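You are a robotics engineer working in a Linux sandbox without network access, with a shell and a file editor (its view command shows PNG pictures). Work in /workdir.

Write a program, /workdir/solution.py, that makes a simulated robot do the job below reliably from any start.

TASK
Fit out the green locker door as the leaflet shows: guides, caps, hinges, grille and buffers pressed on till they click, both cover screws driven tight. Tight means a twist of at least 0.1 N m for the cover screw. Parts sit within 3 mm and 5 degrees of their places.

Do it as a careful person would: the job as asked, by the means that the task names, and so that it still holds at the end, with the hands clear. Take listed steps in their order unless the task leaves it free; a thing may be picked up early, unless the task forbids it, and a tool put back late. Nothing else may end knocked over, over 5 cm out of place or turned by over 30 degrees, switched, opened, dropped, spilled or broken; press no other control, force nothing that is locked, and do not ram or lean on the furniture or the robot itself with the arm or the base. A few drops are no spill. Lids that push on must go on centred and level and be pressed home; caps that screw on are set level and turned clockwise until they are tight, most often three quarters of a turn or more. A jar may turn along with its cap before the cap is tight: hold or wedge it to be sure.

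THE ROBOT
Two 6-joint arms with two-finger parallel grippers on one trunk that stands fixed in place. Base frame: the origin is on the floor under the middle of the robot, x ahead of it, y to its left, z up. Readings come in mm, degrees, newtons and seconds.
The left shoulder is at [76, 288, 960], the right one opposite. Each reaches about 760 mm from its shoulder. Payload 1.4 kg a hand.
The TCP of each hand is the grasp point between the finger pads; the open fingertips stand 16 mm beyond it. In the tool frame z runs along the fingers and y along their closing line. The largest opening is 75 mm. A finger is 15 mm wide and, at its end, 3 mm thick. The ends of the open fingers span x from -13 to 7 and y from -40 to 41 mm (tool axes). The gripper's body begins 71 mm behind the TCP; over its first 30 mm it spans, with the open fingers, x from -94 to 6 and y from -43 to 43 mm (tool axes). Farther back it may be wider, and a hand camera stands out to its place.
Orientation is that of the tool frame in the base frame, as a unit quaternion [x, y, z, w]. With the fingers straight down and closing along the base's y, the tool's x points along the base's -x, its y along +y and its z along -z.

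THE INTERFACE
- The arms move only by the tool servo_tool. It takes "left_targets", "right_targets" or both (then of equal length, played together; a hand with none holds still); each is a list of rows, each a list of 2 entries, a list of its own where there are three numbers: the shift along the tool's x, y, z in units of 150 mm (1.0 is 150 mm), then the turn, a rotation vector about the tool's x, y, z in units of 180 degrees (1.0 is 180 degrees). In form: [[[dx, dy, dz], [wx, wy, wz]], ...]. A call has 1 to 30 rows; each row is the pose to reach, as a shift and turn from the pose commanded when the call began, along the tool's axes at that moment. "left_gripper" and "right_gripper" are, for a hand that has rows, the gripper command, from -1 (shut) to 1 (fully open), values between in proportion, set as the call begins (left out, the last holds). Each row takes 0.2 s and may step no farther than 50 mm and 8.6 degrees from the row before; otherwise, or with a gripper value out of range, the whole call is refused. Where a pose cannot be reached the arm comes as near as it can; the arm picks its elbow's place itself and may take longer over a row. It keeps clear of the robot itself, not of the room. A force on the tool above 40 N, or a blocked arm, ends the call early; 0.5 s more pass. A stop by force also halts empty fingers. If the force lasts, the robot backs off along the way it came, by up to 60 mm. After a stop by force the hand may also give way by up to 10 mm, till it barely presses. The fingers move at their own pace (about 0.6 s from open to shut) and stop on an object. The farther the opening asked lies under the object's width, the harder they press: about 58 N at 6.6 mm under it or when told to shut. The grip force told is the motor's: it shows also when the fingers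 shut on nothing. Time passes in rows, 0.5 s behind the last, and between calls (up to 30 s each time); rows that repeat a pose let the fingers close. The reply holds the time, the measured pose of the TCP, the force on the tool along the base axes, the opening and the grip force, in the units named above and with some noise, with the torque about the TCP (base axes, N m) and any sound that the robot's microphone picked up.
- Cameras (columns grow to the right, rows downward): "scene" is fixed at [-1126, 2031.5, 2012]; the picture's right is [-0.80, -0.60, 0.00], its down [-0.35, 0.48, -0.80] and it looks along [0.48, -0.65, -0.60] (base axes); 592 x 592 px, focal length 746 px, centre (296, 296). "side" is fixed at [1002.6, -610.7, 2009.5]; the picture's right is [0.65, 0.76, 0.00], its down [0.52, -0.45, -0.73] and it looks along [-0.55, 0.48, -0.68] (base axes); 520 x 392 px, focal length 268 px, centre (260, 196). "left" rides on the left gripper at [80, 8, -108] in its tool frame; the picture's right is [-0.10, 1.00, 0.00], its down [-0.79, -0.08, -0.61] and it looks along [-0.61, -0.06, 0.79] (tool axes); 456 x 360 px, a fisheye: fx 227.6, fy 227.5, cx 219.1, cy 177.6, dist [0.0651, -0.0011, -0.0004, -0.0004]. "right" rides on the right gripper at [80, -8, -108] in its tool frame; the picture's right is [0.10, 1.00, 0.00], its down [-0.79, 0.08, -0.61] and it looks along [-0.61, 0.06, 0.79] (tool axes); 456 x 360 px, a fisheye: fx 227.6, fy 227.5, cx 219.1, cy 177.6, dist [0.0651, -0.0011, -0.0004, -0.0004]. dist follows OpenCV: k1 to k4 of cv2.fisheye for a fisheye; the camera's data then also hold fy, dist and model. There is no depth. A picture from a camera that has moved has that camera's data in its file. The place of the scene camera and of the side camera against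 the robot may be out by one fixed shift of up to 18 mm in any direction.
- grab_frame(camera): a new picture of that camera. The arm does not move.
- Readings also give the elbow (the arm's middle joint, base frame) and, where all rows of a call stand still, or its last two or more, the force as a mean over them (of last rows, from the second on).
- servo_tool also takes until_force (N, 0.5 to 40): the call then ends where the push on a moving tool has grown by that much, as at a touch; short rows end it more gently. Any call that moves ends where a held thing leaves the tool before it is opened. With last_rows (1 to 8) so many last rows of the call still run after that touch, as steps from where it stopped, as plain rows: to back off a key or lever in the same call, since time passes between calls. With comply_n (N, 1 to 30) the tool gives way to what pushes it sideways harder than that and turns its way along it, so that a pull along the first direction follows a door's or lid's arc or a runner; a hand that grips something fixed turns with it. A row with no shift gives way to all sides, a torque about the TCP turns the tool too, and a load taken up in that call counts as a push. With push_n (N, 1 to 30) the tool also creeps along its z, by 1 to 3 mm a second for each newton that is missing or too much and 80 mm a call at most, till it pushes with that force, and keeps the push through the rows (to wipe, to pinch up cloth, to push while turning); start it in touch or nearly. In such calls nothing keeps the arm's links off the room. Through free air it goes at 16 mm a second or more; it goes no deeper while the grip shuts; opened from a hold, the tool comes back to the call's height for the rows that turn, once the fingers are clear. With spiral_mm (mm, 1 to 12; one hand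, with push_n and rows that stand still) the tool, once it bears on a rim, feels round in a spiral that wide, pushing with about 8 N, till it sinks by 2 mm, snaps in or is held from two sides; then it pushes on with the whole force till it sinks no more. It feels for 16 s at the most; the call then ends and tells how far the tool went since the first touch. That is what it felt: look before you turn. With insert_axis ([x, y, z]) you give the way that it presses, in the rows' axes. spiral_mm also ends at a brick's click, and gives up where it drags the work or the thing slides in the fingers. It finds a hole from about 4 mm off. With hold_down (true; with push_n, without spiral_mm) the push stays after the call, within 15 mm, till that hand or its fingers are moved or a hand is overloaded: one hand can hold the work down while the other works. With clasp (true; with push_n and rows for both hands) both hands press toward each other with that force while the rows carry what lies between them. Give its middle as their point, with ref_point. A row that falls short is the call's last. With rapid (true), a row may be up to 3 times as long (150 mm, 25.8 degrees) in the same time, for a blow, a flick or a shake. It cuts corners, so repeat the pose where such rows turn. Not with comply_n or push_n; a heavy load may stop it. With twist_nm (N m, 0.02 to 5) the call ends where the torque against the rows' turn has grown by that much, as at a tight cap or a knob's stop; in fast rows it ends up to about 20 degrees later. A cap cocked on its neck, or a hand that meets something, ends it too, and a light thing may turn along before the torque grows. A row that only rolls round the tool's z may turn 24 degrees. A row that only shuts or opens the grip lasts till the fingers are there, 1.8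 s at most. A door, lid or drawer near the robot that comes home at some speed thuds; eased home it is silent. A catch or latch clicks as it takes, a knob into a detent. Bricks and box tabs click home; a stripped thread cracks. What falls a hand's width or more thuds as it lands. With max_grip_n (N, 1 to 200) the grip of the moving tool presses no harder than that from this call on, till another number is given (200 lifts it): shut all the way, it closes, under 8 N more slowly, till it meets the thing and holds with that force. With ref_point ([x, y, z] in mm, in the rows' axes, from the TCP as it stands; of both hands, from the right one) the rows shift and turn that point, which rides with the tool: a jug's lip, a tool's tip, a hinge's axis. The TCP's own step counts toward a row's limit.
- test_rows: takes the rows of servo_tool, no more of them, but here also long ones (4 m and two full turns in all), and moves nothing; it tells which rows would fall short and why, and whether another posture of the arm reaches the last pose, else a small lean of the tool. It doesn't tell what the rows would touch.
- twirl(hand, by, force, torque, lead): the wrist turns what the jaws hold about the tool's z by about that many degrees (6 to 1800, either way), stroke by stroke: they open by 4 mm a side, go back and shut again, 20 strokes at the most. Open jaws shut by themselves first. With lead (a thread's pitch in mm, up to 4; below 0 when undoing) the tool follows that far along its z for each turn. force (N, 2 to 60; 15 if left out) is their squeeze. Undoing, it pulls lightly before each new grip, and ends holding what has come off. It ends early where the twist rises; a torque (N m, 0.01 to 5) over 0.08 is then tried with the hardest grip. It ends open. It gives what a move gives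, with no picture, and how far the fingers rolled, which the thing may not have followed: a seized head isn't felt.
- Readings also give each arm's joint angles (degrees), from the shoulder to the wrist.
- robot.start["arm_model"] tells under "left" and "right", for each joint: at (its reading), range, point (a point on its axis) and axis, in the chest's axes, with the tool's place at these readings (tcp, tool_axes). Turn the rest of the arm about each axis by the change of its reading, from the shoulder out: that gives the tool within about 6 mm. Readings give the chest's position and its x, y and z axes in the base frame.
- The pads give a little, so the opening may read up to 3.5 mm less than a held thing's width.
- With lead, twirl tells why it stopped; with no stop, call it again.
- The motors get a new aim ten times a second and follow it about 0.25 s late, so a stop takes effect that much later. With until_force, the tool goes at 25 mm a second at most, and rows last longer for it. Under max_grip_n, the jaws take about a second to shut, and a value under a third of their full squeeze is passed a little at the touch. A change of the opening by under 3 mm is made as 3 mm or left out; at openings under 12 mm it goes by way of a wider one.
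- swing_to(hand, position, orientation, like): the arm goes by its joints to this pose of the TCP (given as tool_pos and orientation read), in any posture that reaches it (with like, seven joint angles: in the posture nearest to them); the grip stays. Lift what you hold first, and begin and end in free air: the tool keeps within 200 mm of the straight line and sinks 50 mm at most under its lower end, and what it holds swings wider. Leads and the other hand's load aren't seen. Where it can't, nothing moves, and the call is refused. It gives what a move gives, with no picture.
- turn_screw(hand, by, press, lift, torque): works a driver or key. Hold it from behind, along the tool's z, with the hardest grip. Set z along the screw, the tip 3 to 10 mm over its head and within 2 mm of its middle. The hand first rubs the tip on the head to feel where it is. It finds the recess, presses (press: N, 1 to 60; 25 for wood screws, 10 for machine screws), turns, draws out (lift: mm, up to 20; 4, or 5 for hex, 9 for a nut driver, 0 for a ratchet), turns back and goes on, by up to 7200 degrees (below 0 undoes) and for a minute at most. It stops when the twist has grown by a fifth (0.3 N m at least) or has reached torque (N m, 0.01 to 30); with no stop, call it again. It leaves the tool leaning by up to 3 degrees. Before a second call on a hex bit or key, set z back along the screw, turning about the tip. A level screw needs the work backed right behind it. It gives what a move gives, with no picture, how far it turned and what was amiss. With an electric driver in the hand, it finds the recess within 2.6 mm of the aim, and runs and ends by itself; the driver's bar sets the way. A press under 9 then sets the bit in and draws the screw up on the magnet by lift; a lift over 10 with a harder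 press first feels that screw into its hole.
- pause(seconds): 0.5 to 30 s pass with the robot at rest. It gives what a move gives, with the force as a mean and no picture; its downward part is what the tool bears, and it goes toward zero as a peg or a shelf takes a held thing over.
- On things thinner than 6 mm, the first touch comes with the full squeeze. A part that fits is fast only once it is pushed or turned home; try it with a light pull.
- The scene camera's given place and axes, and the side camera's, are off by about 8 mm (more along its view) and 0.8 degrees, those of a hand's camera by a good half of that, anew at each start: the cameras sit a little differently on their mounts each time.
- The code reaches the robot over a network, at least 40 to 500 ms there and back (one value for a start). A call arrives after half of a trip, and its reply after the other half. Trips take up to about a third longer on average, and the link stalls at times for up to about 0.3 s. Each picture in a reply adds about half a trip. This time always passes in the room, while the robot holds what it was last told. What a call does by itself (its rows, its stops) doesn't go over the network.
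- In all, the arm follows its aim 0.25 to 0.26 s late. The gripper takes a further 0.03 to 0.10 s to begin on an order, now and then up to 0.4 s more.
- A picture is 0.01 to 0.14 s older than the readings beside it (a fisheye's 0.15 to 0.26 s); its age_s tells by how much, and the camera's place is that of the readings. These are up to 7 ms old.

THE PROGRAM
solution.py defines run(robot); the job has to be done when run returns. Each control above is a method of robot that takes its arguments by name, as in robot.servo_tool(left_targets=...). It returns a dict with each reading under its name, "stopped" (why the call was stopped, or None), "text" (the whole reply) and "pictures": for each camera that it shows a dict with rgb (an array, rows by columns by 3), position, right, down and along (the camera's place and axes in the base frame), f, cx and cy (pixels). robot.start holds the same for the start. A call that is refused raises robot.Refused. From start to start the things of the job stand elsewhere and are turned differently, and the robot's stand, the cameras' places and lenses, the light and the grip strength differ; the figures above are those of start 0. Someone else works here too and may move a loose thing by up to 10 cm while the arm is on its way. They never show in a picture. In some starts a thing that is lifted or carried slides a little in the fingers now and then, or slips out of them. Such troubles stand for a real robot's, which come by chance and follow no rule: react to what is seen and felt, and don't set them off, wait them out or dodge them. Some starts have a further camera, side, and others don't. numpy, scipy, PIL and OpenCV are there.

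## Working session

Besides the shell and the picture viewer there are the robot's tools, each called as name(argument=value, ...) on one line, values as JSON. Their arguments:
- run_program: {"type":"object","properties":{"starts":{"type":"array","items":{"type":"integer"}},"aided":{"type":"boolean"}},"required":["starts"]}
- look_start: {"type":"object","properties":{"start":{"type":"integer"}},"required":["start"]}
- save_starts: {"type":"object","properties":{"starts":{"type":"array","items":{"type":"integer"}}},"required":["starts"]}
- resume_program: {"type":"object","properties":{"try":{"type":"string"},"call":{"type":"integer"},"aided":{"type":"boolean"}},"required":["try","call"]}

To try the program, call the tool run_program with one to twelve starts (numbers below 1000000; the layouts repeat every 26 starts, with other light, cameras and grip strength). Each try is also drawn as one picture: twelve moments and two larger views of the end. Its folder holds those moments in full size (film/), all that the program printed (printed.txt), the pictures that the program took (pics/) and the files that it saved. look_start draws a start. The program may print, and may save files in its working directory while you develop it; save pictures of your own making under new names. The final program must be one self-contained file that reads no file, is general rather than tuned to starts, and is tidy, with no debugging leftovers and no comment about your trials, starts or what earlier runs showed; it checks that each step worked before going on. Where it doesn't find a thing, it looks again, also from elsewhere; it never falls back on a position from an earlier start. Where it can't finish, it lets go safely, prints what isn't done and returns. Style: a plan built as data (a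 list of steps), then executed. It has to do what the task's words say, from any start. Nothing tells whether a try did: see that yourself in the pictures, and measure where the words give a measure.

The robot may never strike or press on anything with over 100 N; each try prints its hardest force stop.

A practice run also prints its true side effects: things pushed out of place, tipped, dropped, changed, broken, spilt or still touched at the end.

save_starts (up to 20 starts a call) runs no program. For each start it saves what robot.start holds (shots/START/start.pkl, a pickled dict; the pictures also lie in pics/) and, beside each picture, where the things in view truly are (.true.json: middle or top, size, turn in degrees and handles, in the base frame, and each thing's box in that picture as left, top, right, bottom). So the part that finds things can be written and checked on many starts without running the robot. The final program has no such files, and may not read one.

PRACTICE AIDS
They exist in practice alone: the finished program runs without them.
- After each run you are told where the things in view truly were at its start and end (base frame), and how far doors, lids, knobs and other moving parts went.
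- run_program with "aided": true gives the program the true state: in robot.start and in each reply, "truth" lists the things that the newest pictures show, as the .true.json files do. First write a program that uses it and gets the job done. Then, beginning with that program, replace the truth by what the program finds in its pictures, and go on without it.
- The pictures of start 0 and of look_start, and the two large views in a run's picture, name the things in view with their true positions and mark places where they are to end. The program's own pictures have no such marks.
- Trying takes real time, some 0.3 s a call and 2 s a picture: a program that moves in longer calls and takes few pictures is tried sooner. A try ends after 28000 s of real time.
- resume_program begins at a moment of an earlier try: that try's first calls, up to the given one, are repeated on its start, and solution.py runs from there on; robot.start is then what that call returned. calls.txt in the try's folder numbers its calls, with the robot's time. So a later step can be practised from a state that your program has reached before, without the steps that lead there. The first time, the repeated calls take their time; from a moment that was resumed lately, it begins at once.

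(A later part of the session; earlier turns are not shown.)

```bash
cd /workdir; cat src/80_plan.py src/76_fitting.py
```

```text
# ---------------------------------------------------------------- the job

@dataclass(frozen=True)
class Step:
    """A part goes to a place on the door. It is pushed with some force, and may be set down with a lean where the arms are short."""
    name: str
    place: tuple = ()
    heading: float = 0
    push: float = 6
    clicks: bool = False
    lean: float = 0
    on: str | None = None
    action: str = "fit"

    @property
    def seat(self):
        return frame(np.add(self.place, FLOOR * Z), self.heading * Z)

    def goals(self):
        """The poses in which the part may be let go, each with a cost."""
        corners, goals = KINDS[self.name].model.corners, [(self.seat, 0)]
        for lean, axis in itertools.product(np.arange(4, self.lean + 1, 4), (X, -X, Y, -Y) if self.name == "hinge" else (-Y,)):
            pose = self.seat @ frame(turn=lean * axis)
            goals.append((shifted(pose, (FLOOR - carry(pose, corners)[:, 2].min()) * Z), 0.2 + lean * 0.04))
        return goals


PLAN = [
    Step("far parts", action="gather"),
    Step("lock case", (LOCK, 0, 0)),
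    Step("follower", (LOCK, 0, 0)),
    Step("barrel", (LOCK, 22, 0)),
    Step("dead bolt", (LOCK, -26, 2)),
    Step("rod guide", (LOCK - 15, 135, 0), push=22, clicks=True),
    Step("rod guide", (LOCK + 15, -135, 0), push=22, clicks=True),
    Step("latch rod", (LOCK - 15, 0, 14), on="follower"),
    Step("latch rod", (LOCK + 15, 0, 14), heading=180, on="follower"),
    Step("lock cover", (LOCK, 0, 0.6)),
    Step("cover screw", (LOCK, 68, 25.6), push=3),
    Step("cover screw", (LOCK, -68, 25.6), push=3),
    Step("cover screw", (LOCK, 68, 25.6), action="drive"),
    Step("cover screw", (LOCK, -68, 25.6), action="drive"),
    Step("grille", (76, 0, 0), push=25, clicks=True, lean=40),
    Step("hinge", (75.7, 108, 0), push=22, clicks=True, lean=8),
    Step("hinge", (75.7, -108, 0), push=22, clicks=True, lean=8),
    Step("stiffener", (22, 0, 0), lean=16),
    Step("push cap", (22, 141.8, 2), push=20, clicks=True),
    Step("push cap", (22, -141.8, 2), push=20, clicks=True),
    Step("buffer", (-92, 103, 0), push=20, clicks=True),
    Step("buffer", (-92, -103, 0), push=20, clicks=True),
]


def run(robot):
    fitter, left = Fitter(robot), list(PLAN)
    try:
        fitter.survey()
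        while left:
            getattr(fitter, left[0].action)(left[0])
            left.pop(0)
    except Trouble as trouble:
        print(f"Stopped: {trouble}. Not done:", ", ".join(f"{step.action} {step.name}" for step in left))
    fitter.finish()


# ---------------------------------------------------------------- fitting parts

MOVES = 30
# Where fingertips may press on a part, and how far apart.
PRESS_POINTS = {"grille": ((0, 0, 16.2), 26), "hinge": ((-2, 0, 2.5), 0), "stiffener": ((0, 0, 15.7), 14)}
COVER_TOP = FLOOR + 33.6
TWIST = 0.17
# The tries at a seat: how the aim is shifted along the camera's line of sight, and whether the hand then feels around.
PECKS = [(0, False), (0, False), (1, True), (-1, False), (0, True)]


def height(arm, seat):
    """How far the load's centre is above where it would be in the seat."""
    log("  height", offset(arm.pose @ arm.load.pose, seat))  #DBG
    return carry(arm.pose @ arm.load.pose - seat, arm.load.part.kind.centre)[2]


class Fitter(Handler):
    """Carries out the steps of the job."""

    def routes(self, step, part, shunned=(), highest=FLOOR):
        return Routes(part.kind, step.goals(), self.arms, Room(self.bodies(part), shunned), highest)

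    def gather(self, _):
        """Bring far parts nearer, while the empty door lets the hands reach out low over it."""
        for part in [part for part in self.parts if part.kind.pinches and remoteness(self.arms, part.centre) > 10]:
            step = next(step for step in PLAN if step.name == part.kind.name)
            with contextlib.suppress(Trouble):
                self.work(step, part, self.routes(step, part, highest=0), aside=True)

    def fit(self, step):
        """Bring the loose part for which that is easiest to the step's place, and see that it sits there."""
        loose = [part for part in self.parts if part.kind.name == step.name and not part.fitted] or [self.search(step.name)]
        offers = [(part, self.routes(step, part)) for part in loose]
        self.work(step, *min(offers, key=lambda offer: offer[1].best_pick(offer[0].pose)[0]))

    def work(self, step, part, routes, aside=False):
        """Take the next move that the part's state calls for, till it is fitted, or only set aside on the board."""
        shunned, presses = [], 0
        for _ in range(MOVES):
            holder, self.attempt = next((arm for arm in self.arms if arm.load), None), None
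            try:
                if holder and aside:
                    return self.lay_down(holder, routes.room, routes.any_place(holder))
                if holder:
                    self.deliver(holder, step, routes)
                elif not part.sure:
                    part = self.search(step.name, part)
                elif step.name in PRESS_POINTS and within(part.kind.apart(part.pose, step.seat), 14, 20) and presses < 3:
                    presses += 1
                    self.press(part, step, presses > 1)
                else:
                    presses = 0
                    self.fetch(part, routes)
            except Mishap as mishap:
                log("  MISHAP", mishap)  #DBG
                self.back_off()
                if self.attempt is not None:
                    shunned.append(self.attempt)
                    routes = self.routes(step, part, shunned, routes.highest)
            if part.fitted:
                return None
        raise Trouble(f"the {step.name} does not go home")

    def fetch(self, part, routes):
        """Take a part in the hold that its best route starts with, or else in any way that gets it out, or else shove it."""
        cost, hold, tool = routes.best_pick(part.pose)
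        log(" fetch %.1f" % cost, part.centre, describe(routes, hold, tool))  #DBG
        if np.isfinite(cost) and routes.room.wariness(tool) < 1.5:
            arm, grip = divmod(hold, len(routes.grips.poses))
            part.pose = tool @ inverse(routes.grips.poses[grip])
            return self.take(self.arms[arm], part, tool, routes.grips.widths[grip], hold)
        grips = rough_grips(part, self.arms, routes.room)
        log(" rough", [round(each[0], 1) for each in grips[:3]])  #DBG
        pushes = [] if grips and grips[0][0] < 2.2 else shoves(part, self.arms, routes.room)
        if pushes:
            log(" shove %.1f" % pushes[0][0], pushes[0][1].hand, pushes[0][2][:3, 2], *pushes[0][3:])  #DBG
            return self.shove(pushes[0][1], part, *pushes[0][2:])
        if not grips:
            raise Trouble(f"no hand can take the {part.kind.name}")
        _, arm, tool, gap = grips[0]
        return self.take(arm, part, tool, gap - 6)

    def deliver(self, arm, step, routes):
        """Bring the load to its place, or lay it down where it can be taken in a better way."""
        pose, goal = (None, None) if arm.load.hold is None else routes.best_place(arm.load.hold)
        log(" deliver", goal, None if pose is None else pose[:3, 3])  #DBG
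        if goal is None:
            self.lay_down(arm, routes.room, routes.any_place(arm) if pose is None else pose)
        else:
            self.insert(arm, step, routes.room, pose, goal > 0)

    def insert(self, arm, step, room, seat, leans):
        """Lower the load into its seat, aiming anew while it stands on the rim, and let go. A leaning one is not pressed."""
        part, load, aim = arm.load.part, arm.load, seat
        rim = part.kind.filling[:, 2].min() - room.tight.clearance(carry(seat, part.kind.filling))
        arm.clicked = False
        for tries, (peck, feeling) in enumerate(PECKS):
            view = self.hover(arm, room, aim, rim + (7 if tries else 10))
            if step.on:
                aim = self.seat_on(step.on, view, seat)
            ray, self.attempt = unit(view.camera[:3, 3] - aim[:3, 3]), aim @ inverse(load.pose)
            shift = (rim - 0.7) * Z + peck * unit(ray * (1, 1, 0)) * 0.6 / max(ray[2], 0.35)
            arm.ease_to(shifted(self.attempt, shift), np.clip(part.kind.model.radius, 25, 120))
            arm.push(min(step.push, 5), 10)
            self.press_home(arm, step, aim, rim, feeling, leans)
            arm.push(1, 4)
            if arm.clicked or height(arm, aim) < (max(3, rim - 4) if step.name in PRESS_POINTS else 3):
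                self.release(arm)
                return self.inspect(arm, part, step)
            self.feel_rim(arm, aim, rim)
        load.hold, part.seen_close = None, False
        raise Mishap(f"the {step.name} did not find its seat")

    def press_home(self, arm, step, seat, rim, feeling, leans):
        """Push on a load that is not yet home, and feel around for the seat if that is wanted."""
        def short():
            return not arm.clicked and (step.clicks or height(arm, seat) > 1.5)

        def entered():
            return height(arm, seat) < rim - 3 or (step.clicks and rim < 6)

        if short() and feeling and not entered():
            arm.push(8, 10, spiral_mm=8)
        if short() and entered() and not leans:
            arm.push(max(step.push, 9))
            if short() and feeling:
                arm.push(max(step.push, 8), 10, spiral_mm=4)
            if short() and step.clicks and step.name not in PRESS_POINTS and height(arm, seat) < 2:
                arm.push(30)

    def feel_rim(self, arm, seat, rim):
        """A load that stands on the rim tells how low it hangs, which a picture along the camera's ray does not."""
        view = self.look(arm)
        pose, rise = arm.pose @ arm.load.pose, rim - height(arm, seat)
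        if abs(rise) < 2.5:
            ray = unit(view.camera[:3, 3] - carry(pose, arm.load.part.kind.centre))
            arm.load.pose = inverse(arm.pose) @ shifted(pose, 0.8 * rise * ray)

    def seat_on(self, name, view, seat):
        """A seat on a part that can turn in its own, moved to where this view shows that part."""
        host, load = next(part for part in self.parts if part.kind.name == name), view.arm.load
        others = FURNITURE + self.bodies(host) + [(load.part.kind.model, view.pose @ load.pose)]
        pose = fit_body(host.kind.model, host.pose, [view], lambda _: others, np.array([0.3, 0.3, 0.05, 0.05, 0.05, 5]), (2, 2, 1, 1))
        log("  host", offset(pose, host.seat))  #DBG
        return shifted(seat, (carry(pose @ inverse(host.seat), seat[:3, 3]) - seat[:3, 3]) * (1, 1, 0))

    def inspect(self, arm, part, step):
        """Look at a part that has been let go at its place, and note whether it sits there."""
        kind, views = part.kind, [self.look(arm)]
        seat = min((step.seat @ turn for turn in kind.symmetry), key=lambda pose: np.linalg.norm(offset(pose, part.pose)[3:]))
        for _ in range(3):
            evidence = [self.evidence(view, part) for view in views]
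            home = refined(kind, seat, evidence, (2, 1, 1), False, 0.12)
            free = ranked(refined(kind, pose, evidence, (4, 2, 2, 1, 1), False, 0.6) for pose in (shifted(seat, 4 * Z), part.pose))[0]
            miss = kind.apart(home.pose, seat)
            sits = home.sharpness > 0.3 and within(miss, 2, 3.5) and (free.score < 1.15 * home.score + 3 or within(kind.apart(free.pose, seat), 2, 3.5))
            sits = sits or (arm.clicked and home.sharpness > 0.5)
            log("  inspect", sits, arm.clicked, home.info, miss, free.info, kind.apart(free.pose, seat))  #DBG
            show(self, views[-1], home if sits else free, "ok" if sits else "bad")  #DBG
            if sits or len(views) > 2:
                break
            views += self.look_at(carry(seat, kind.centre), views)
        part.pose, part.seat, part.level = nudged(seat, miss * (1, 1, 0, 0, 0, 1)) if sits else free.pose, seat, False
        part.sure, part.fitted = sits or free.sharpness > 0.5, sits and (arm.clicked or not step.clicks)

    def fingertips_on(self, part):
        """The arm and the pose in which its fingertips best press on a part."""
        point, opening = PRESS_POINTS[part.kind.name]
        room, spot = Room(self.bodies()), carry(part.pose, point)
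        leans = np.array(list(itertools.product(range(-90, 91, 10), range(0, 54, 4), (0, -12, 12, -24, 24) if opening == 0 else (0,))))
        turns = [rot(heading * Z) @ rot(roll * X) @ leaning(0, pitch) for heading, pitch, roll in leans]
        tools = np.array([frame(spot - turn @ (6.3 * (turn[2, 0] < -0.01), 0, 16.7), turn) for turn in turns])
        clear = (room.for_tips(tools, opening, reliefs=[room.close])[0] > -3) & (room.for_rest(tools, opening) > 5)
        costs = np.array([reach_cost(arm, tools) for arm in self.arms]) + np.abs(leans) @ (1 / 300, 1 / 100, 1 / 80)
        hand, best = np.unravel_index(np.where(clear, costs, np.inf).argmin(), costs.shape)
        if not clear[best] or np.isinf(costs[hand, best]):
            raise Mishap(f"no fingertip reaches the {part.kind.name}")
        return self.arms[hand], tools[best]

    def press(self, part, step, feeling):
        """Slide a part that lies on its seat into line with the fingertips, and press it home."""
        arm, tool = self.fingertips_on(part)
        grip = inverse(part.pose) @ tool
        self.travel(arm, shifted(tool, HOVER * Z), PRESS_POINTS[step.name][1])
        part.pose = refined(part.kind, part.pose, [self.evidence(self.look(arm), part)], (2, 1, 1), False, 0.15).pose
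        arm.glide(shifted(part.pose @ grip, 9 * Z), 40)
        arm.ease_to(shifted(part.pose @ grip, 3 * Z))
        arm.clicked, miss = False, part.kind.apart(step.seat, part.pose)
        log("  press", miss)  #DBG
        arm.push(4)
        if not within(miss * (1, 1, 0, 0, 0, 1), 0.8, 1.2):
            arm.glide(nudged(arm.pose, miss * (1.2, 1.2, 0, 0, 0, 1), part.centre), 5, **arm.downward(5))
        if feeling and not arm.clicked:
            arm.push(8, 10, spiral_mm=3)
        for force in (step.push, 30) if step.clicks else (step.push,):
            if not arm.clicked:
                arm.push(force)
        arm.push(1, 5)
        arm.glide(shifted(arm.pose, HOVER * Z), 40, still=3)
        self.inspect(arm, part, step)

    def stroke(self, place):
        """The arm and its poses for the longest clockwise stroke with the fingertips on a screw's head."""
        headings, offers = np.arange(150, -151, -7.5), []
        for arm, lean in itertools.product(self.arms, range(0, 36, 5)):
            pad = leaning(0, lean) @ np.array([(0.4 + min(lean, 15) / 5, 0, 15), (6.3, 0, 16.7)]).T
            tool = frame((-pad[0, 0], 0, COVER_TOP + 1.4 - pad[2, 1]), leaning(0, lean))
            tools = np.array([frame(np.multiply(place, (1, 1, 0)), heading * Z) @ tool for heading in headings])
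            runs = [list(run) for fine, run in itertools.groupby(range(len(tools)), (arm.reach(tools)[1] > 4).__getitem__) if fine]
            for run in runs:
                spare = max(0, len(run) - 25) // 2
                offers.append((min(len(run), 25) - lean * 0.4, arm, tools[run[spare:len(run) - spare]]))
        if not offers:
            raise Trouble("no hand reaches a cover screw")
        return max(offers, key=first)[1:]

    def drive(self, step):
        """Turn a screw in between the fingertips, stroke by stroke, till two strokes in a row meet the twist."""
        screw = min(self.parts, key=lambda part: np.linalg.norm(part.pose[:3, 3] - step.seat[:3, 3]))
        arm, tools = self.stroke(step.place)
        self.travel(arm, shifted(tools[0], 16 * Z), 22)
        self.look(arm)
        turned, stops = 0, 0
        while stops < 2:
            if turned > 4000:
                raise Trouble("a cover screw does not get tight")
            arm.ease_to(tools[0])
            arm.wait(3, opening=0)
            if not 6 < arm.gap < 13:
                self.withdraw(arm, 22)
                raise Trouble("a cover screw is out of its hole")
            free = arm.follow([arm.joints_for(tool) for tool in tools[1:]], twist_nm=TWIST)
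            done = int(np.argmin([np.linalg.norm(offset(tool, arm.pose)[3:]) for tool in tools]))
            turned, stops = turned + max(7.5 * done, 30), 0 if free else 1 + stops * (done < 5)
            log("  stroke", turned, stops, offset(arm.pose, tools[done]))  #DBG
            arm.wait(3, opening=22)
            if stops < 2:
                arm.follow([arm.joints_for(shifted(tool, 2.5 * Z)) for tool in tools[done::-1]], still=3)
                if turned % 900 < 7.5 * len(tools):
                    self.look(arm)
        self.withdraw(arm, 22)
        evidence = [self.evidence(self.look(arm), screw)]
        down = shifted(step.seat, -6 * Z)
        heads = [judged(screw.kind, shifted(down, height * Z), evidence) for height in (0, 2, 4, 6)]
        log("  heads", *[head.info for head in heads])  #DBG
        show(self, evidence[0].view, heads[0], "screw")  #DBG
        screw.pose = down

    def finish(self):
        """Lay down what is still held, and take the hands away."""
        for arm in self.arms:
            with contextlib.suppress(Trouble):
                if arm.load:
                    part, arm.load.hold = arm.load.part, None
                    routes = Routes(part.kind, [(part.pose, 0)], self.arms, Room(self.bodies()))
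                    self.lay_down(arm, routes.room, routes.any_place(arm))
        for arm in self.arms:
            with contextlib.suppress(Trouble):
                self.park(arm)
```

```bash
cd /workdir; cat src/74_handling.py src/70_survey.py
```

```text
# ---------------------------------------------------------------- handling parts

HOVER = 28.0
SLIDE = np.diag([5, 0.8, 5, 3, 15, 3.0]) ** 2


def upward(tool):
    """The way up that keeps the pads in their planes."""
    return unit(Z - tool[:3, 1] * tool[2, 1])


def within(step, shift, turn):
    return np.linalg.norm(step[:3]) < shift and np.linalg.norm(step[3:]) < turn


def squeezed(kind, pose, width):
    """The pose of a part in the tool's frame once the pads, this far apart, have squared it."""
    lines = [(angle_between(line, Y), line, carry(pose @ turn, centre))
             for centre, axis, across, *_ in kind.pinches if abs(across - width) < 2
             for turn in kind.symmetry for line in np.outer(BOTH, (pose @ turn)[:3, :3] @ axis)]
    angle, line, centre = min(lines, key=first, default=(90, None, None))
    return nudged(pose, np.r_[0, -centre[1], 0, rotvec(turn_onto(line, Y))], centre) if angle < 50 else pose


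class Handler(Bench):
    """Takes parts up, carries them and lays them down."""

    attempt = None

    def vantage(self, arm, room, part, tool):
        """A pose over the tool's from which the camera has a clear view of a part, and not too flat a one."""
        heights = HOVER + np.array([0, 15, 35, 60])
        poses = np.array([shifted(tool, height * upward(tool)) for height in heights])
        points = carry(part.pose, part.kind.skin[::4])[:, None]
        rays = (poses @ arm.mount)[:, None, None, :3, 3] - points
        clear = (room.exact.clearance(points + rays * np.linspace(0.02, 1, 50)[:, None]) > -1).mean(1)
        steep = np.minimum(unit(rays)[..., 2].mean((1, 2)) / 0.4, 1)
        return poses[np.argmax(clear * steep - heights / 300 - (arm.reach(poses)[1] < 0.5))]

    def recheck(self, arm, part):
        """Look at a part from where the hand is, and make sure that it lies as it was thought to."""
        evidence = [self.evidence(self.look(arm), part)]
        seen = refined(part.kind, part.pose, evidence, (2, 2, 1, 1), part.level, 0.3)
        twins = [] if part.seen_close else [refined(part.kind, pose, evidence, (2, 1, 1), False, 0.3) for pose in part.kind.twins(seen.pose)]
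        part.sure = (seen.sharpness > 0.5 and within(part.kind.apart(seen.pose, part.pose), 4, 8)
                     and all(twin.score < 1.05 * seen.score for twin in twins))
        log("  recheck", part.sure, seen.info, part.kind.apart(seen.pose, part.pose), *[twin.info for twin in twins])  #DBG
        show(self, evidence[0].view, seen, "re")  #DBG
        if not part.sure:
            raise Mishap(f"the {part.kind.name} does not lie as it did")
        part.pose = seen.pose

    def take(self, arm, part, tool, width, hold=None):
        """Come down on a part, shut the fingers on it and lift it. Without a planned hold, any width will do."""
        room, grip, up = Room(self.bodies(part)), inverse(part.pose) @ tool, upward(tool)
        opening, self.attempt = width + 6 if hold is None else room.opening(tool, width), tool
        self.travel(arm, self.vantage(arm, room, part, tool), opening)
        self.recheck(arm, part)
        tool = part.pose @ grip
        arm.glide(shifted(tool, 7 * up), 40)
        if arm.ease_to(tool, up=up) > 3:
            raise Mishap(f"the hand touched something above the {part.kind.name}")
        if arm.force[2] > TOUCH or room.for_tips(tool, width, reliefs=[room.exact])[0] < 1.5:
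            arm.push(1.5, 4)
        part.sure = False
        arm.wait(4, opening=0)
        if arm.gap < 2.5:
            self.withdraw(arm, opening)
            raise Mishap(f"the fingers missed the {part.kind.name}")
        miss, axes = inverse(tool) @ arm.pose, arm.pose[:3, :3]
        doubt = np.diag([0, 0, 0, 1.5, 3, 1.5]) ** 2
        doubt[:3, :3] = axes.T @ np.diag([1.3, 1.3, 0.6]) ** 2 @ axes * np.outer((1, 0.4, 1), (1, 0.4, 1))
        arm.load = Load(part, inverse(grip @ frame(miss[:3, 3] * (1, 0, 1), rotvec(miss) * Y)), doubt, arm.gap + 0.8, hold)
        if hold is None or abs(arm.load.width - width) > 2:
            arm.load.pose, arm.load.doubt, arm.load.hold = squeezed(part.kind, arm.load.pose, arm.load.width), 6 * doubt, None
        part.sure, part.fitted, self.attempt = True, False, None
        arm.glide(shifted(arm.pose, HOVER * Z), 40, still=0)

    def shove(self, arm, part, tool, stroke, wipes):
        """Come down beside a part and push it along, or wipe over it where there is no room beside it."""
        self.attempt, before = tool, part.centre
        self.travel(arm, self.vantage(arm, Room(self.bodies(part)), part, tool), 0)
        self.recheck(arm, part)
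        tool, part.sure = shifted(tool, (part.centre - before) * (1, 1, 0)), False
        arm.glide(shifted(tool, 7 * Z), 40)
        arm.ease_to(tool)
        if wipes:
            arm.push(2, 5)
        arm.glide(shifted(arm.pose, stroke), 4 if wipes else 20, **arm.downward(2) if wipes else {})
        part.pose = shifted(part.pose, stroke - 5 * unit(stroke))
        arm.glide(shifted(arm.pose, HOVER * Z - 4 * unit(stroke)), 30)

    def withdraw(self, arm, opening):
        arm.wait(3, opening=opening)
        arm.load = None
        arm.glide(shifted(arm.pose, HOVER * upward(arm.pose)), 40, still=3)

    def release(self, arm):
        arm.load.part.pose = arm.pose @ arm.load.pose
        self.withdraw(arm, Room(self.bodies()).opening(arm.pose, arm.load.width))

    def find_load(self, view):
        """Find how the part sits in the fingers; it may have slid. False if the picture does not show that."""
        load, evidence = view.arm.load, self.evidence(view)
        kind, guess = load.part.kind, view.pose @ load.pose
        spread = lever(carry(guess, kind.model.middle) - carry(view.pose, 7 * Z), view.pose[:3, :3])
        steady, slid = (judged(kind, fit_body(kind.model, guess, [view], lambda _: evidence.bodies, spread @ doubt @ spread.T, scales), [evidence])
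                        for doubt, scales in ((load.doubt, (2, 2, 1, 1)), (SLIDE, (8, 4, 4, 2, 2, 1, 1))))
        best = slid if slid.score > 1.15 * steady.score + 3 or (slid.score > steady.score and slid.sharpness > steady.sharpness + 0.4) else steady
        log("  inhand", best is slid, steady.info, offset(steady.pose, guess), slid.info, offset(slid.pose, guess))  #DBG
        show(self, view, best, "in")  #DBG
        if best.sharpness > 0.3:
            load.pose = inverse(view.pose) @ best.pose
        return best.sharpness > 0.3

    def can_reach(self, arm, room, pose):
        """Whether the hand can bring its load to this pose, as it holds it now."""
        tool, width = pose @ inverse(arm.load.pose), arm.load.width
        return arm.reach(tool)[1] > -0.5 and room.for_tips(tool, width, reliefs=[room.close])[0] > -2 and room.for_rest(tool, width) > -1

    def hover(self, arm, room, pose, height):
        """Hold the load this high over a pose and look at both. The route is dropped if the load sits badly for it."""
        self.travel(arm, shifted(pose, height * Z) @ inverse(arm.load.pose))
        self.check_grip(arm)
        view = self.look(arm)
        if not (self.find_load(view) and self.can_reach(arm, room, pose)) and arm.load.hold is not None:
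            arm.load.hold = None
            raise Mishap(f"the {arm.load.part.kind.name} sits badly in the fingers")
        return view

    def check_grip(self, arm):
        if arm.gap < 1.5:
            part, part.pose, part.sure = arm.load.part, arm.pose @ arm.load.pose, False
            arm.load = None
            raise Mishap(f"the {part.kind.name} slipped out")

    def lay_down(self, arm, room, pose):
        """Leave the load on the ground at about this pose."""
        part = arm.load.part
        self.hover(arm, room, pose, 12 - min(0, room.exact.clearance(carry(pose, part.kind.skin))))
        tool = pose @ inverse(arm.load.pose)
        sink = min(room.exact.clearance(carry(pose, part.kind.skin)), room.for_tips(tool, arm.load.width, reliefs=[room.exact])[0])
        arm.glide(shifted(tool, (2.5 - sink) * Z), 30)
        arm.push(2, 7)
        self.release(arm)
        part.pose, part.level = rested(part.kind, part.pose), True

    def back_off(self):
        """After a mishap, note what has been lost and rise from whatever was touched."""
        for arm in self.arms:
            with contextlib.suppress(Mishap):
                if not arm.parked:
                    if arm.load:
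                        arm.wait(3)
                        self.check_grip(arm)
                    arm.glide(self.overhead(arm, Room(self.bodies()), arm.pose, arm.gap), 40)


# ---------------------------------------------------------------- the bench

# Poses of the left hand, mirrored for the right: place, heading, lean, opening.
# The first views are given in the robot's frame, the others in the kit's.
FIRST_VIEWS = [((440, 130, 970), -20, 30, 75), ((430, -20, 950), -60, 28, 45), ((500, 30, 940), -30, 38, 75),
               ((520, 250, 980), -10, 35, 75), ((350, -100, 990), -55, 25, 75)]
DOOR_VIEWS = [((-130, 0, 110), -85, 15, 30), ((-70, 120, 100), 25, 20, 50),
              ((-120, 130, 90), -40, -10, 10), ((-10, 90, 80), -80, 35, 75), ((60, 70, 90), -15, 35, 75)]
BOARD_VIEWS = [((60, 250, 110), 0, 30, 75), ((50, 420, 110), 5, 30, 75), ((-30, 400, 130), 0, 8, 75),
               ((-30, 250, 130), -5, 8, 75), ((-170, 90, 130), -15, 0, 75), ((-175, 250, 130), -5, 0, 75),
               ((-175, 400, 130), 0, 0, 75)]
IN_SIGHT = np.array([(5, 0, 45), (45, 0, 40), (5, 0, 90), (60, 0, 80), (10, 0, 150), (90, 0, 130), (10, 0, 230)])
DETOURS = [np.array([0, -lift, lift * tuck, 0, 0, 0]) for lift in range(0, 44, 4) for tuck in (0, 0.5)]


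@dataclass
class Load:
    """A part in a hand: its pose in the tool's frame, the doubt about that, and the width between the pads."""
    part: Part
    pose: np.ndarray
    doubt: np.ndarray
    width: float
    hold: int | None = None


class Bench:
    """Both arms, what they have seen of the kit, and how they get about over it."""

    def __init__(self, robot):
        self.robot = robot
        self.arms = [Arm(robot, hand) for hand in HANDS]
        self.parts = []

    def bodies(self, *without):
        """The parts that lie or sit somewhere."""
        without += tuple(arm.load.part for arm in self.arms if arm.load)
        return [part.body for part in self.parts if part not in without]

    def headroom(self, arm, room, tools, *gaps):
        """How far a hand and its load could sink from these poses."""
        points = [finger_points(np.r_[TIP_POINTS, SHANK_POINTS], *gaps), BODY_POINTS]
        if arm.load:
            points.append(carry(arm.load.pose, arm.load.part.kind.skin))
        return room.loose.clearance(carry(tools, np.concatenate(points)))

    def overhead(self, arm, room, pose, *gaps):
        """The pose raised till the hand is well clear, as far as the arm reaches."""
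        poses = np.array([shifted(pose, rise * Z) for rise in range(0, 84, 4)])
        wanted = np.ceil((14 - self.headroom(arm, room, pose, *gaps)) / 4)
        return poses[int(np.clip(wanted, 0, max(0, np.cumprod(arm.reach(poses)[1] > 0.3).sum() - 1)))]

    def cross(self, arm, room, joints, opening=None, **options):
        """Rise, and swing to these joint readings on a way that clears the room."""
        gaps = arm.gap, arm.gap if opening is None else opening
        above = self.overhead(arm, room, arm.pose, *gaps)
        if above[2, 3] > arm.pose[2, 3] + 1:
            arm.glide(above, 70, still=0)
        best = []
        for detour in DETOURS:
            stops = np.clip([arm.joints + detour, joints + detour], JOINT_LOW, JOINT_HIGH)
            way = np.concatenate([np.linspace(arm.joints, stops[0], 4), np.linspace(*stops, 24), np.linspace(stops[1], joints, 4)])
            tools = np.array([arm.predict(each, 0)[0] for each in way])
            spare = self.headroom(arm, room, tools, *gaps)
            needed = np.min([spare[k] - 4 + 0.2 * np.linalg.norm(tools[:, :3, 3] - tools[k, :3, 3], axis=1) for k in (0, -1)], 0)
            best.append((min(0, (spare - np.minimum(needed, 30)).min()), stops if detour.any() else []))
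            if best[-1][0] == 0:
                break
        log("   way", len(best), "%.0f" % max(best, key=first)[0])  #DBG
        arm.swing(*max(best, key=first)[1], joints, opening=opening, **options)

    def park(self, arm):
        if not arm.parked:
            self.cross(arm, Room(self.bodies()), solve(arm.hand, frame((200, SIDE[arm.hand] * 450, 980), leaning(0, -5)))[0])
            arm.parked = True

    def travel(self, arm, pose, opening=None):
        """Bring a hand down to a pose and to rest there, with the other one out of its way."""
        self.park(self.arms[arm is self.arms[0]])
        room, step = Room(self.bodies()), offset(pose, arm.pose)
        if np.linalg.norm(step[:2]) > 8 or np.linalg.norm(step[3:]) > 5:
            above = self.overhead(arm, room, pose, arm.gap, arm.gap if opening is None else opening)
            if above[2, 3] < pose[2, 3] + 1:
                return self.cross(arm, room, arm.joints_for(pose), opening, still=3)
            self.cross(arm, room, arm.joints_for(above), opening)
        arm.glide(pose, opening=opening, still=3)

    def snap(self, arm):
        reply = self.robot.grab_frame(camera=arm.hand)
        return View(arm, reply["pictures"][arm.hand])

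    def locate(self, view, scales=(4, 4, 2, 2, 1, 1)):
        """Find where the hand truly is from its newest view, and let the arm learn from it."""
        arm, guess = view.arm, view.pose
        held = [(arm.load.part.kind.model, guess @ arm.load.pose)] if arm.load else []
        information, agreement = fit_view(view, LANDMARKS, self.bodies() + held, arm.uncertainty() * 1.5, scales)
        arm.learn(view.pose, information)
        log("   look", offset(view.pose, guess), "ok %.2f" % agreement)  #DBG
        return view

    def look(self, arm):
        return self.locate(self.snap(arm))

    def evidence(self, view, *without):
        return Evidence(view, FURNITURE + self.bodies(*without))

    def viewpoint(self, arm, place, heading, lean):
        """The nearest pose to this one, mirrored for a right hand, that the arm reaches with ease."""
        pose = frame(np.multiply(place, (1, SIDE[arm.hand], 1)), leaning(SIDE[arm.hand] * heading, lean))
        outward = unit(arm.outward(pose[:3, 3]))
        poses = [nudged(pose, np.r_[-outward * 3 * k, np.cross(outward, Z) * k]) for k in range(-6, 50)]
        margins = arm.reach(np.array(poses))[1]
        return poses[np.argmin(np.abs(np.arange(-6, 50)) + 100 * np.maximum(5 - margins, 0))]

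    def find_door(self, arm):
        """Find the kit from above, and from there a first guess at the arm's errors."""
        side, views, kit = SIDE[arm.hand], [], None
        for place, heading, lean, opening in FIRST_VIEWS:
            if kit is None:
                arm.swing(solve(arm.hand, frame(np.multiply(place, (1, side, 1)), leaning(side * heading, lean)))[0],
                          opening=opening, still=3)
                views.append(self.snap(arm))
                if len(views) >= 3:
                    fit_mount(arm, views)
                    kit = find_kit(views)
        if kit is None:
            raise Trouble("the door is not in sight")
        arm.base = inverse(kit)
        for view in views * 2:
            arm.forget(view.joints)
            arm.joints, arm.slack, arm.residue = view.joints, view.slack, np.zeros(6)
            view.pose = arm.pose
            self.locate(view, (8, 8, 8, 8, 4, 4, 4, 2, 2, 1, 1))
        return views

    def survey(self):
        """Let each arm learn its errors over the door and look over its side of the board, then find the parts."""
        views = []
        for arm, other in (self.arms, self.arms[::-1]):
            self.park(other)
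            mine = self.find_door(arm)
            for *pose, opening in DOOR_VIEWS + BOARD_VIEWS:
                arm.swing(arm.joints_for(self.viewpoint(arm, *pose)), opening=opening, still=3)
                mine.append(self.snap(arm))
                if len(mine) == 6:
                    fit_mount(arm, mine)
                self.locate(mine[-1], (8, 8, 4, 4, 4, 2, 2, 1, 1))
            views += mine
        evidence = [self.evidence(view) for view in views]
        self.parts.append(find_leaflet(evidence))
        for each in evidence:
            each.add(self.parts[0].body)
        self.find(evidence, ["screwdriver"] + [step.name for step in PLAN if step.action == "fit"])

    def find(self, evidence, names, *area, **options):
        """Add the named parts that the evidence shows to the known ones, with a close look at the doubtful ones."""
        looked, found = [], []

        def closer(spot):
            views = [each.view for each in evidence
                     if np.linalg.norm(each.view.camera[:3, 3] - spot) < 190 and each.view.sees(spot[None])[0]]
            known = len(views)
            if all(np.linalg.norm(spot - other) > 25 for other in looked):
                looked.append(spot)
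                for _ in range(2 - known):
                    views += self.look_at(spot, views)
            return [self.evidence(view) for view in views[known:]]

        for part in find_parts(evidence, names, closer, *area, **options):
            self.parts.append(part)
            found.append(part)
        return found

    def look_at(self, spot, earlier, nearest=0):
        """A view of a spot, as close and steep as can be, and from another side than the earlier views."""
        room, offers = Room(self.bodies()), []
        turns = np.array([frame(turn=leaning(heading, lean)) for heading in range(-150, 151, 15) for lean in range(-24, 50, 8)])
        tools = np.concatenate([frame(spot) @ turns @ frame(-point) for point in IN_SIGHT if point[2] >= nearest])
        for arm in self.arms:
            eyes = (tools @ arm.mount)[:, :3, 3] - spot
            worth = np.sqrt(np.maximum(unit(eyes)[:, 2], 0)) / np.linalg.norm(eyes, axis=1) * (1.0 if arm.parked else 1.2)
            for view in earlier:
                worth *= np.minimum(1, 0.3 + np.linalg.norm(eyes + spot - view.camera[:3, 3], axis=1) / 160)
            worth *= (reach_cost(arm, tools) < 0.5) & (self.headroom(arm, room, tools, WIDEST) > 20)
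            offers.append((worth.max(), arm, tools[worth.argmax()]))
        worth, arm, tool = max(offers, key=first)
        if worth <= 0:
            return []
        self.travel(arm, tool, WIDEST)
        return [self.look(arm)]

    def sweeps(self, spot):
        """Ever wider looks for a thing that was last at this spot, if anywhere: new views, the area that they cover,
        and how plainly the thing has to show."""
        if spot is not None:
            spot, views = np.r_[np.clip(spot[:2], *WORKTOP), FLOOR], []
            for _ in range(3):
                views += self.look_at(spot, views)
            yield views, spot[:2] - 130, spot[:2] + 130, 0.9
            yield [view for side in (X, Y, -X, -Y) for view in self.look_at(spot + 85 * side, [], 80)], spot[:2] - 190, spot[:2] + 190, 0.85
        for shift, turn, plain in (((20, -60, -15), 25, 0.8), ((-10, 50, -15), -25, 0.6)):
            views = []
            for arm in self.arms:
                for place, heading, lean, _ in DOOR_VIEWS[-2:] + BOARD_VIEWS:
                    self.travel(arm, self.viewpoint(arm, np.add(place, shift), heading + turn, lean), WIDEST)
                    views.append(self.look(arm))
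            yield views, *WORKTOP, plain

    def search(self, name, lost=None):
        """Find a loose part anew, first around the place where it was lost."""
        self.parts, evidence = [part for part in self.parts if part is not lost], []
        for views, low, high, plain in self.sweeps(lost and lost.centre):
            evidence = evidence[-12:] + [self.evidence(view) for view in views]
            for part in evidence and self.find(evidence, [name], low, high, plain=plain):
                part.seen_close = True
                return part
        raise Trouble(f"a {name} is nowhere to be seen")
```

```bash
cd /workdir; cat src/66_routes.py
```

```text
# ---------------------------------------------------------------- grips and routes

ROLL = 5
RELEASE = 3.5
EASY_REACH = 645
TIP_POINTS = GRIPPERS["left"][1].solids[0].edge_points(5) * (1, 1.15, 1) + 2 * Z
HEEL = Solid([(x, y, z) for x, z in ((-48, -29.5), (-58, -39), (-94, -49), (-94, -68), (-48, -68)) for y in (0, 21)])
SHANK_POINTS = np.concatenate([solid.edge_points(12) for solid in (*GRIPPERS["left"][1].solids[1:3], HEEL)])
BODY_POINTS = np.concatenate([box((-94, 6), span(45), (-101, -68.5)).edge_points(16),
                              box((74, 96), span(19), (-126, -104)).edge_points(10)])


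def finger_points(points, *gaps):
    """Points of one finger, on both fingers at these openings."""
    return np.concatenate([(points + Y * np.asarray(gap)[..., None, None] / 2) * (1, side, 1) for gap in gaps for side in BOTH], -2)


class Grips:
    """The ways to hold a kind of part, as poses of the tool in its frame. The pinch lies at one of several places on the pads."""

    def __init__(self, kind):
        rolls = np.array([frame(turn=Y * angle) for angle in range(0, 360, ROLL)])
        ways = [(pinch, side, pad) for pinch in kind.pinches for side in BOTH for pad in pinch.pads]
        poses, costs = [], []
        for pinch, side, (x, z, cost) in ways:
            poses.append(frame(pinch.centre, turn_onto(Y, side * pinch.axis)) @ rolls @ frame((-x, 0, -z)))
            fingers = carry(poses[-1], finger_points(np.r_[TIP_POINTS, SHANK_POINTS], pinch.width + 1.5))
            room = np.minimum(kind.model.distance(fingers).min(1), kind.model.distance(carry(poses[-1], BODY_POINTS)).min(1) - 3)
            costs.append(np.where(room > 0, pinch.cost + cost, np.inf))
        self.poses, self.costs = np.concatenate(poses), np.concatenate(costs)
        self.axes = np.repeat([pinch.axis for pinch, _, _ in ways], len(rolls), 0)
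        self.widths = np.repeat([pinch.width for pinch, _, _ in ways], len(rolls))
        self.ways = ways  #DBG


grips_of = functools.cache(Grips)


class Room:
    """The space that some bodies on the furniture leave for a hand, and the hand's poses that have led to mishaps."""

    def __init__(self, bodies, shunned=()):
        self.exact, self.shunned = copy.deepcopy(GROUND), list(shunned)
        for body in bodies:
            self.exact.add(*body)
        self.close, self.tight, self.loose = (self.exact.grown(margin) for margin in (1, 2, 5))

    def for_tips(self, tools, *gaps, reliefs=None):
        """How far the fingertips could sink from these poses, with a narrow and with a wide berth."""
        tips = carry(tools, finger_points(TIP_POINTS, *gaps).astype(np.float32))
        return [relief.clearance(tips) for relief in reliefs or (self.tight, self.loose)]

    def for_rest(self, tools, gap):
        """How far the rest of the hand could sink."""
        return np.minimum(*(self.loose.clearance(carry(tools, points.astype(np.float32)))
                            for points in (finger_points(SHANK_POINTS, gap), BODY_POINTS)))

    def cost(self, tools, width):
        opened = min(width + 2 * RELEASE, WIDEST)
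        (tips, berth), rest = self.for_tips(tools, width, opened), self.for_rest(tools, opened)
        cost = 0.6 * ramp(tips, 3, -0.5) ** 2 + 0.3 * (berth < -1) + 0.6 * ramp(rest, 12, 2) ** 2
        return np.where((tips > -0.5) & (rest > 2), cost + self.wariness(tools), np.inf)

    def wariness(self, tools):
        return sum(np.exp(-(((tools - pose) / (0.3, 0.3, 0.3, 15)) ** 2).sum((-2, -1))) for pose in self.shunned)

    def opening(self, tool, width):
        """The widest of some openings around this width for which the fingertips have room."""
        openings = [min(width + 2 * slack, WIDEST) for slack in (8, 6, RELEASE)]
        room = [min(self.for_tips(tool, width, (width + each) / 2, each)[0], self.for_rest(tool, each), 1) for each in openings]
        return next(each for each, clear in zip(openings, room) if clear >= room[-1] - 0.3)

    def free_spots(self, width, highest, count=18):
        """Places on the board, or as high up as the door's floor, with this much bare ground around them, the roomiest first."""
        grid = level_grid(BOARD.low, BOARD.high, 4, 0)
        heights = self.tight.at(grid)
        bare = (cv2.morphologyEx(heights, cv2.MORPH_GRADIENT, np.ones((3, 3))) < 0.5) & (heights > -1) & (heights < highest + 0.2)
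        room = cv2.distanceTransform(np.pad(bare, 1).astype(np.uint8), cv2.DIST_L2, 5)[1:-1, 1:-1] * 4 + 4
        spots = []
        while len(spots) < count and room.max() > width:
            spots.append(grid[np.unravel_index(room.argmax(), room.shape)])
            room[np.linalg.norm(grid - spots[-1], axis=-1) < 65] = 0
        return spots


def ramp(values, start, end):
    return np.clip((values - start) / (end - start), 0, 1)


def reach_cost(arm, tools):
    """How awkward it is for the arm to come down on these poses."""
    above = tools.copy()
    above[:, 2, 3] += 30
    margin = np.minimum(arm.reach(tools)[1], arm.reach(above)[1] + 0.5)
    wrist = carry(inverse(arm.base), tools[:, :3] @ [-44, 0, -166, 1])
    cost = 0.6 * ramp(margin, 12, 1.5) ** 2 + 0.6 * ramp(wrist[:, 0], 240, 190)
    return np.where((margin > 1.5) & (wrist[:, 0] > 190), cost, np.inf)


@dataclass
class Holds:
    """Ways to have a part in a hand at some places: which place, which arm and grip, the tool's pose and the cost."""
    places: np.ndarray
    holds: np.ndarray
    tools: np.ndarray
    costs: np.ndarray

    @staticmethod
    def joined(many):
        return Holds(*map(np.concatenate, zip(*(vars(each).values() for each in many))))

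    def only(self, chosen):
        return Holds(*(values[chosen] for values in vars(self).values()))


def cheapest(keys, costs, size):
    best = np.full(size, np.inf)
    np.minimum.at(best, keys, costs)
    return best


def holds_at(kind, poses, arms, room, slant):
    """The holds of a part at these poses, with the closing line no steeper than the slant."""
    grips, poses = grips_of(kind), np.reshape(poses, (-1, 1, 4, 4))
    if kind.symmetry is ROUND:
        spins = np.arctan2(poses[:, 0, 2, 1], poses[:, 0, 2, 0]) + np.pi / 2
        poses = poses @ np.reshape([frame(turn=Z * np.degrees(spin)) for spin in spins], poses.shape)
    poses = (poses @ np.array(kind.symmetry)).reshape(-1, 4, 4).astype(np.float32)
    upward, slopes = (poses[:, 2, :3] @ grips.poses[:, :3, k].T.astype(np.float32) for k in (2, 1))
    needed = (np.arange(len(poses)) % len(kind.symmetry) == 0)[:, None] | (grips.axes[:, 2] == 0)
    rows, picks = np.nonzero((upward < -0.55) & (np.abs(slopes) < np.sin(np.radians(slant))) & np.isfinite(grips.costs) & needed)
    tools = poses[rows] @ grips.poses[picks].astype(np.float32)
    corners = carry(tools, np.array([(6.3, 0, 16.7), (-5.5, 0, 16.7), (96, 0, -104), (-94, 0, -49)], np.float32))
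    likely = np.flatnonzero(GROUND.clearance(corners) > -4)
    costs = np.full((len(arms), len(tools)), np.inf)
    costs[:, likely] = [reach_cost(arm, tools[likely]) for arm in arms]
    for width in np.unique(grips.widths):
        mine = np.flatnonzero(np.isfinite(costs).any(0) & (grips.widths[picks] == width))
        for some in np.array_split(mine, 1 + len(mine) // 500):
            costs[:, some] += room.cost(tools[some], width)
    costs += grips.costs[picks] + 0.25 * (upward[rows, picks] + 1) + 1.5 * np.abs(slopes[rows, picks])
    hands, chosen = np.nonzero(np.isfinite(costs))
    return Holds(rows[chosen] // len(kind.symmetry), hands * len(grips.poses) + picks[chosen], tools[chosen], costs[hands, chosen])


class Routes:
    """The cheapest ways to bring a part from any hold to one of its goals, with put-downs on the way where they help."""

    LEG = 1.2

    def __init__(self, kind, goals, arms, room, highest=FLOOR):
        self.kind, self.arms, self.room, self.highest, self.grips = kind, arms, room, highest, grips_of(kind)
        self.size = len(arms) * len(self.grips.poses)
        self.goals, self.stops, self.spots, self.rests = [pose for pose, _ in goals], None, [], None
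        self.ends = holds_at(kind, self.goals, arms, room, 45)
        self.ends.costs += np.array([cost for _, cost in goals])[self.ends.places]
        self.to_go = cheapest(self.ends.holds, self.ends.costs, self.size)

    def allow_stops(self):
        kind, poses, steadiness = self.kind, [], []
        width = min(kind.model.radius, np.median(kind.model.high - kind.model.low) / 2 + 12)
        self.spots = self.room.free_spots(width, self.highest) or self.room.free_spots(width / 2, self.highest)
        for spot in self.spots:
            for rest, steady in kind.rests:
                for pose in kind.headings(rest, 15) if steady > 10 else ():
                    pose = shifted(pose, spot + Z * self.room.exact.at(spot))
                    points = carry(pose, kind.filling[::7])
                    if np.ptp(self.room.loose.at(points)) < 0.5 and np.ptp(self.room.exact.at(points)) < 0.5:
                        poses.append(pose)
                        steadiness.append(steady)
        picks = holds_at(kind, poses, self.arms, self.room, 12)
        steady, rolls, drops = np.array(steadiness)[picks.places], 360 // ROLL, []
        for tilt in range(-3, 4):
            drop = picks.only(steady * 0.5 > abs(tilt) * ROLL * (1 + (steady < 15)))
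            drop.holds += (drop.holds + tilt) % rolls - drop.holds % rolls
            drop.costs += self.LEG + (3 + 20 * abs(tilt)) / np.array(steadiness)[drop.places] * 0.5
            drops.append(drop.only(np.isfinite(self.grips.costs[drop.holds % len(self.grips.poses)])))
        self.stops, direct = Holds.joined(drops), self.to_go
        for _ in range(5):
            onward = cheapest(picks.places, picks.costs + self.to_go[picks.holds], len(poses))
            self.to_go = np.minimum(direct, cheapest(self.stops.holds, self.stops.costs + onward[self.stops.places], self.size))
        self.stops.costs += onward[self.stops.places]
        self.rests = np.reshape(poses, (-1, 4, 4)), onward

    def best_pick(self, pose):
        """The cost of the best route from this pose, its first hold and the tool's pose for that."""
        picks = holds_at(self.kind, [pose], self.arms, self.room, 35)
        if not len(picks.costs):
            return np.inf, None, None
        if self.stops is None and (picks.costs + self.to_go[picks.holds]).min() > self.LEG + 0.8:
            self.allow_stops()
        costs = picks.costs + self.to_go[picks.holds]
        return costs.min(), picks.holds[costs.argmin()], squared(picks.tools[costs.argmin()])

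    def best_place(self, hold):
        """Where a part in this hold goes next: its pose, and the number of the goal, or None for a put-down."""
        offers = [(each.costs[k], each, k) for each in (self.ends, self.stops) if each is not None
                  for k in np.flatnonzero(each.holds == hold)]
        cost, each, k = min(offers, key=first, default=(np.inf, None, None))
        if np.isinf(cost):
            return None, None
        return squared(each.tools[k]) @ inverse(self.grips.poses[hold % len(self.grips.poses)]), each.places[k] if each is self.ends else None

    def onward_costs(self, poses):
        """The cost of going on after a part is let go in these poses, all over one spot."""
        rests, onward = self.rests
        near = np.linalg.norm(carry(rests, self.kind.centre[None])[:, 0, :2] - carry(poses[0], self.kind.centre)[:2], axis=1) < 5
        turns = (rests[near, None] @ np.array(self.kind.symmetry))[..., :3, :3]
        angles = np.degrees(np.arccos(np.clip((np.einsum("pij,rsij->prs", poses[:, :3, :3], turns).max(2) - 1) / 2, -1, 1)))
        return np.min(onward[near] + angles / 15, axis=1, initial=6)

    def any_place(self, arm):
        """A pose on free ground in which the hand can leave its load, however it holds it, and from which a route goes on."""
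        if self.stops is None:
            self.allow_stops()
        load, kind, room, offers = arm.load, self.kind, self.room, []
        floors = np.array([(rest @ turn)[2, :3] for rest, steadiness in kind.rests for turn in kind.symmetry if steadiness > -1])
        for lean, spot in itertools.product(range(-35, 51, 5), self.spots):
            poses = np.array([frame(turn=leaning(heading, lean)) @ load.pose for heading in range(-150, 151, 15)])
            poses[:, :3, 3] += spot - carry(poses, kind.centre[None])[:, 0]
            points = carry(poses, kind.skin[::3])
            poses[:, 2, 3] -= room.exact.clearance(points)
            tools = poses @ inverse(load.pose)
            drops = np.maximum(0, 0.5 - room.for_tips(tools, load.width, load.width + 2 * RELEASE)[0])
            tools[:, 2, 3] += drops
            tilt = np.degrees(np.arccos(np.clip(floors @ poses[0, 2, :3], -1, 1).max()))
            costs = (reach_cost(arm, tools) + room.cost(tools, load.width) + np.ptp(room.loose.at(points), axis=1)
                     + drops / 3 + tilt / 25 + abs(lean - 5) / 100 + 0.7 * self.onward_costs(poses))
            offers.append((costs.min(), tools[costs.argmin()] @ load.pose))
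        cost, pose = min(offers, key=first, default=(np.inf, None))
        log(" any place %.1f" % cost)  #DBG
        if np.isinf(cost):
            raise Trouble(f"there is no room to lay the {kind.name} down")
        return pose


def on_pads(points, inset):
    """Which points, in the tool's frame, lie between the pads by at least the inset."""
    x, z = points[..., 0], points[..., 2]
    return (x < 6.3 - inset) & (z < 16 - inset) & (z > -12) & (x - z > -21.5 + 1.4 * inset)


def rough_grips(part, arms, room):
    """Grips that need not fit a part's faces, for getting it out of a tight place: cost, arm, tool's pose and opening."""
    kind = part.kind
    points = carry(part.pose, kind.filling[np.random.default_rng(0).permutation(len(kind.filling))[:900]]).astype(np.float32)
    found = []
    for heading in range(0, 360, 12):
        ahead, leans = rot(heading * Z)[:, 0], np.array(list(itertools.product(range(-40, 53, 6), range(-28, 29, 7))))
        turns = np.array([frame(turn=rot(heading * Z) @ rot(roll * X) @ leaning(0, pitch)) for pitch, roll in leans], np.float32)
        for along in np.linspace(-1, 1, 7) * min(0.7 * kind.model.radius, 14):
            tools, middle = turns.copy(), part.centre + along * ahead
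            near = points[np.abs((points - middle) @ ahead) < 9]
            if len(near) < 20:
                continue
            tools[:, :3, 3] = middle - tools[:, :3, :3] @ (0, 0, 12)
            across = (near - tools[:, None, :3, 3]) @ tools[:, :3, 1:2]
            tools[:, :3, 3] += tools[:, :3, 1] * (across.max(1) + across.min(1)) / 2
            gaps = np.ptp(across, axis=1)[:, 0] + 6
            sinks = np.minimum(room.for_tips(tools, gaps - 8, gaps, reliefs=[room.close])[0] - 0.8, room.for_rest(tools, gaps) - 2)
            tools[:, 2, 3] -= np.minimum(sinks, 3)
            reaches = np.array([reach_cost(arm, tools) for arm in arms])
            for k in np.flatnonzero(np.isfinite(reaches).any(0) & (gaps < WIDEST)):
                local = carry(inverse(tools[k]), points)
                held, around = local[on_pads(local, 1)], local[on_pads(local, -2.5)]
                if len(held) < 15:
                    continue
                sides = [held[side * held[:, 1] > (side * held[:, 1]).max() - 0.7] for side in BOTH]
                line = sides[0].mean(0) - sides[1].mean(0)
                wedge = max((side * around[:, 1]).max() - (side * held[:, 1]).max() for side in BOTH)
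                spare = gaps[k] / 2 - np.abs(around[:, 1]).max()
                cost = (angle_between(line, Y) / 25) ** 2 + (wedge / 1.3) ** 2 + 8 / np.sqrt(len(held)) + abs(leans[k, 1]) / 50 + abs(along) / 30
                if spare > 1.5 and line[1] > 3:
                    found.append((cost + reaches[:, k].min() + room.wariness(tools[k]), arms[reaches[:, k].argmin()], squared(tools[k]), gaps[k]))
    found = sorted(found, key=first)[:150]
    return sorted(((cost + 0.5 * sum(tips < 0 for tips in room.for_tips(tool, gap, gap + 3)), arm, tool, gap)
                   for cost, arm, tool, gap in found), key=first)


def remoteness(arms, spot):
    """How far a spot lies beyond the easy reach of both arms."""
    return min(np.linalg.norm(arm.outward(spot)) for arm in arms) - EASY_REACH


def easing_shifts(part, arms, room):
    """Free ways along the ground to where a part would be nearer or less hemmed in, each with what it gains."""
    points, berths = carry(part.pose, part.kind.skin), [room.exact.grown(margin) for margin in (3, 6, 9, 12)]

    def hardship(shift):
        hemmed = sum(np.mean(berth.at(points + shift) > points[:, 2].min() + 3) for berth in berths)
        return max(remoteness(arms, part.centre + shift), 0) / 20 + hemmed + np.linalg.norm(shift) / 250

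    for heading in range(0, 360, 20):
        way = rot(heading * Z)[:, 0]
        free = [way * length for length in (10, 25, 60, 120) if GROUND.at(part.centre + way * (length + 14)) >= TABLE
                and room.exact.clearance(points + np.linspace(way * 4, way * length, 12)[:, None]).min() > -2]
        if free:
            shift = min(free, key=hardship)
            yield hardship(0 * Z) - hardship(shift), shift


def shoves(part, arms, room):
    """Ways to shove a part with the shut fingertips: cost, arm, tool's first pose, its stroke, and whether it wipes over the top."""
    points, found = carry(part.pose, part.kind.skin) - part.centre, []
    crowded = copy.deepcopy(room.close)
    crowded.add(*part.body)
    for (gain, shift), arm in itertools.product(list(easing_shifts(part, arms, room)), arms):
        way, outward = unit(shift), unit(arm.outward(part.centre))
        angles = np.mgrid[-45:46:15, 0:61:4, -90:91:15].reshape(3, -1).T
        turns = turn_onto(X, outward) @ Rotation.from_euler("ZYZ", angles * (1, -1, 1), degrees=True).as_matrix() @ DOWN
        for gap, beyond in itertools.product((5, 9, 13), (0, 4)):
            back = gap - (points @ way).min()
            tools = np.tile(np.eye(4), (len(turns), 1, 1))
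            tools[:, :3, :3] = turns
            tools[:, :3, 3] = part.centre - back * way + beyond * outward + (points[:, 2].min() + 4) * Z - turns @ (0.4, 0, 15.5)
            near = np.flatnonzero(arm.reach(tools)[1] > 1)[::1 + 4 * (remoteness([arm], part.centre) < 0)]
            if gain <= 0 or not len(near):
                continue
            tools, stroke = tools[near], shift + (gap - 3) * way
            later = [frame(stroke * share) @ tools for share in (0, 0.3, 0.6, 1)]
            rise = np.maximum(2 - np.min([room.for_rest(each, 0) for each in later], 0), 1 - room.for_tips(later[-1], 0, reliefs=[room.close])[0])
            start = np.maximum(rise, 1 - room.for_tips(tools, 0, reliefs=[crowded])[0])
            tools[:, 2, 3] += start
            costs = (np.maximum(reach_cost(arm, tools), reach_cost(arm, frame(stroke) @ tools)) + room.wariness(tools) - gain
                     + 3 * (np.maximum(rise, 0) / np.ptp(points[:, 2])) ** 2 + (start > rise + 2) + gap / 40 - beyond / 15
                     + np.abs(angles[near]) @ (1 / 300, 1 / 200, 1 / 400))
            best = costs.argmin()
            found.append((costs[best], arm, tools[best], stroke, start[best] > rise[best] + 2))
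    return sorted((each for each in found if np.isfinite(each[0])), key=first)
```

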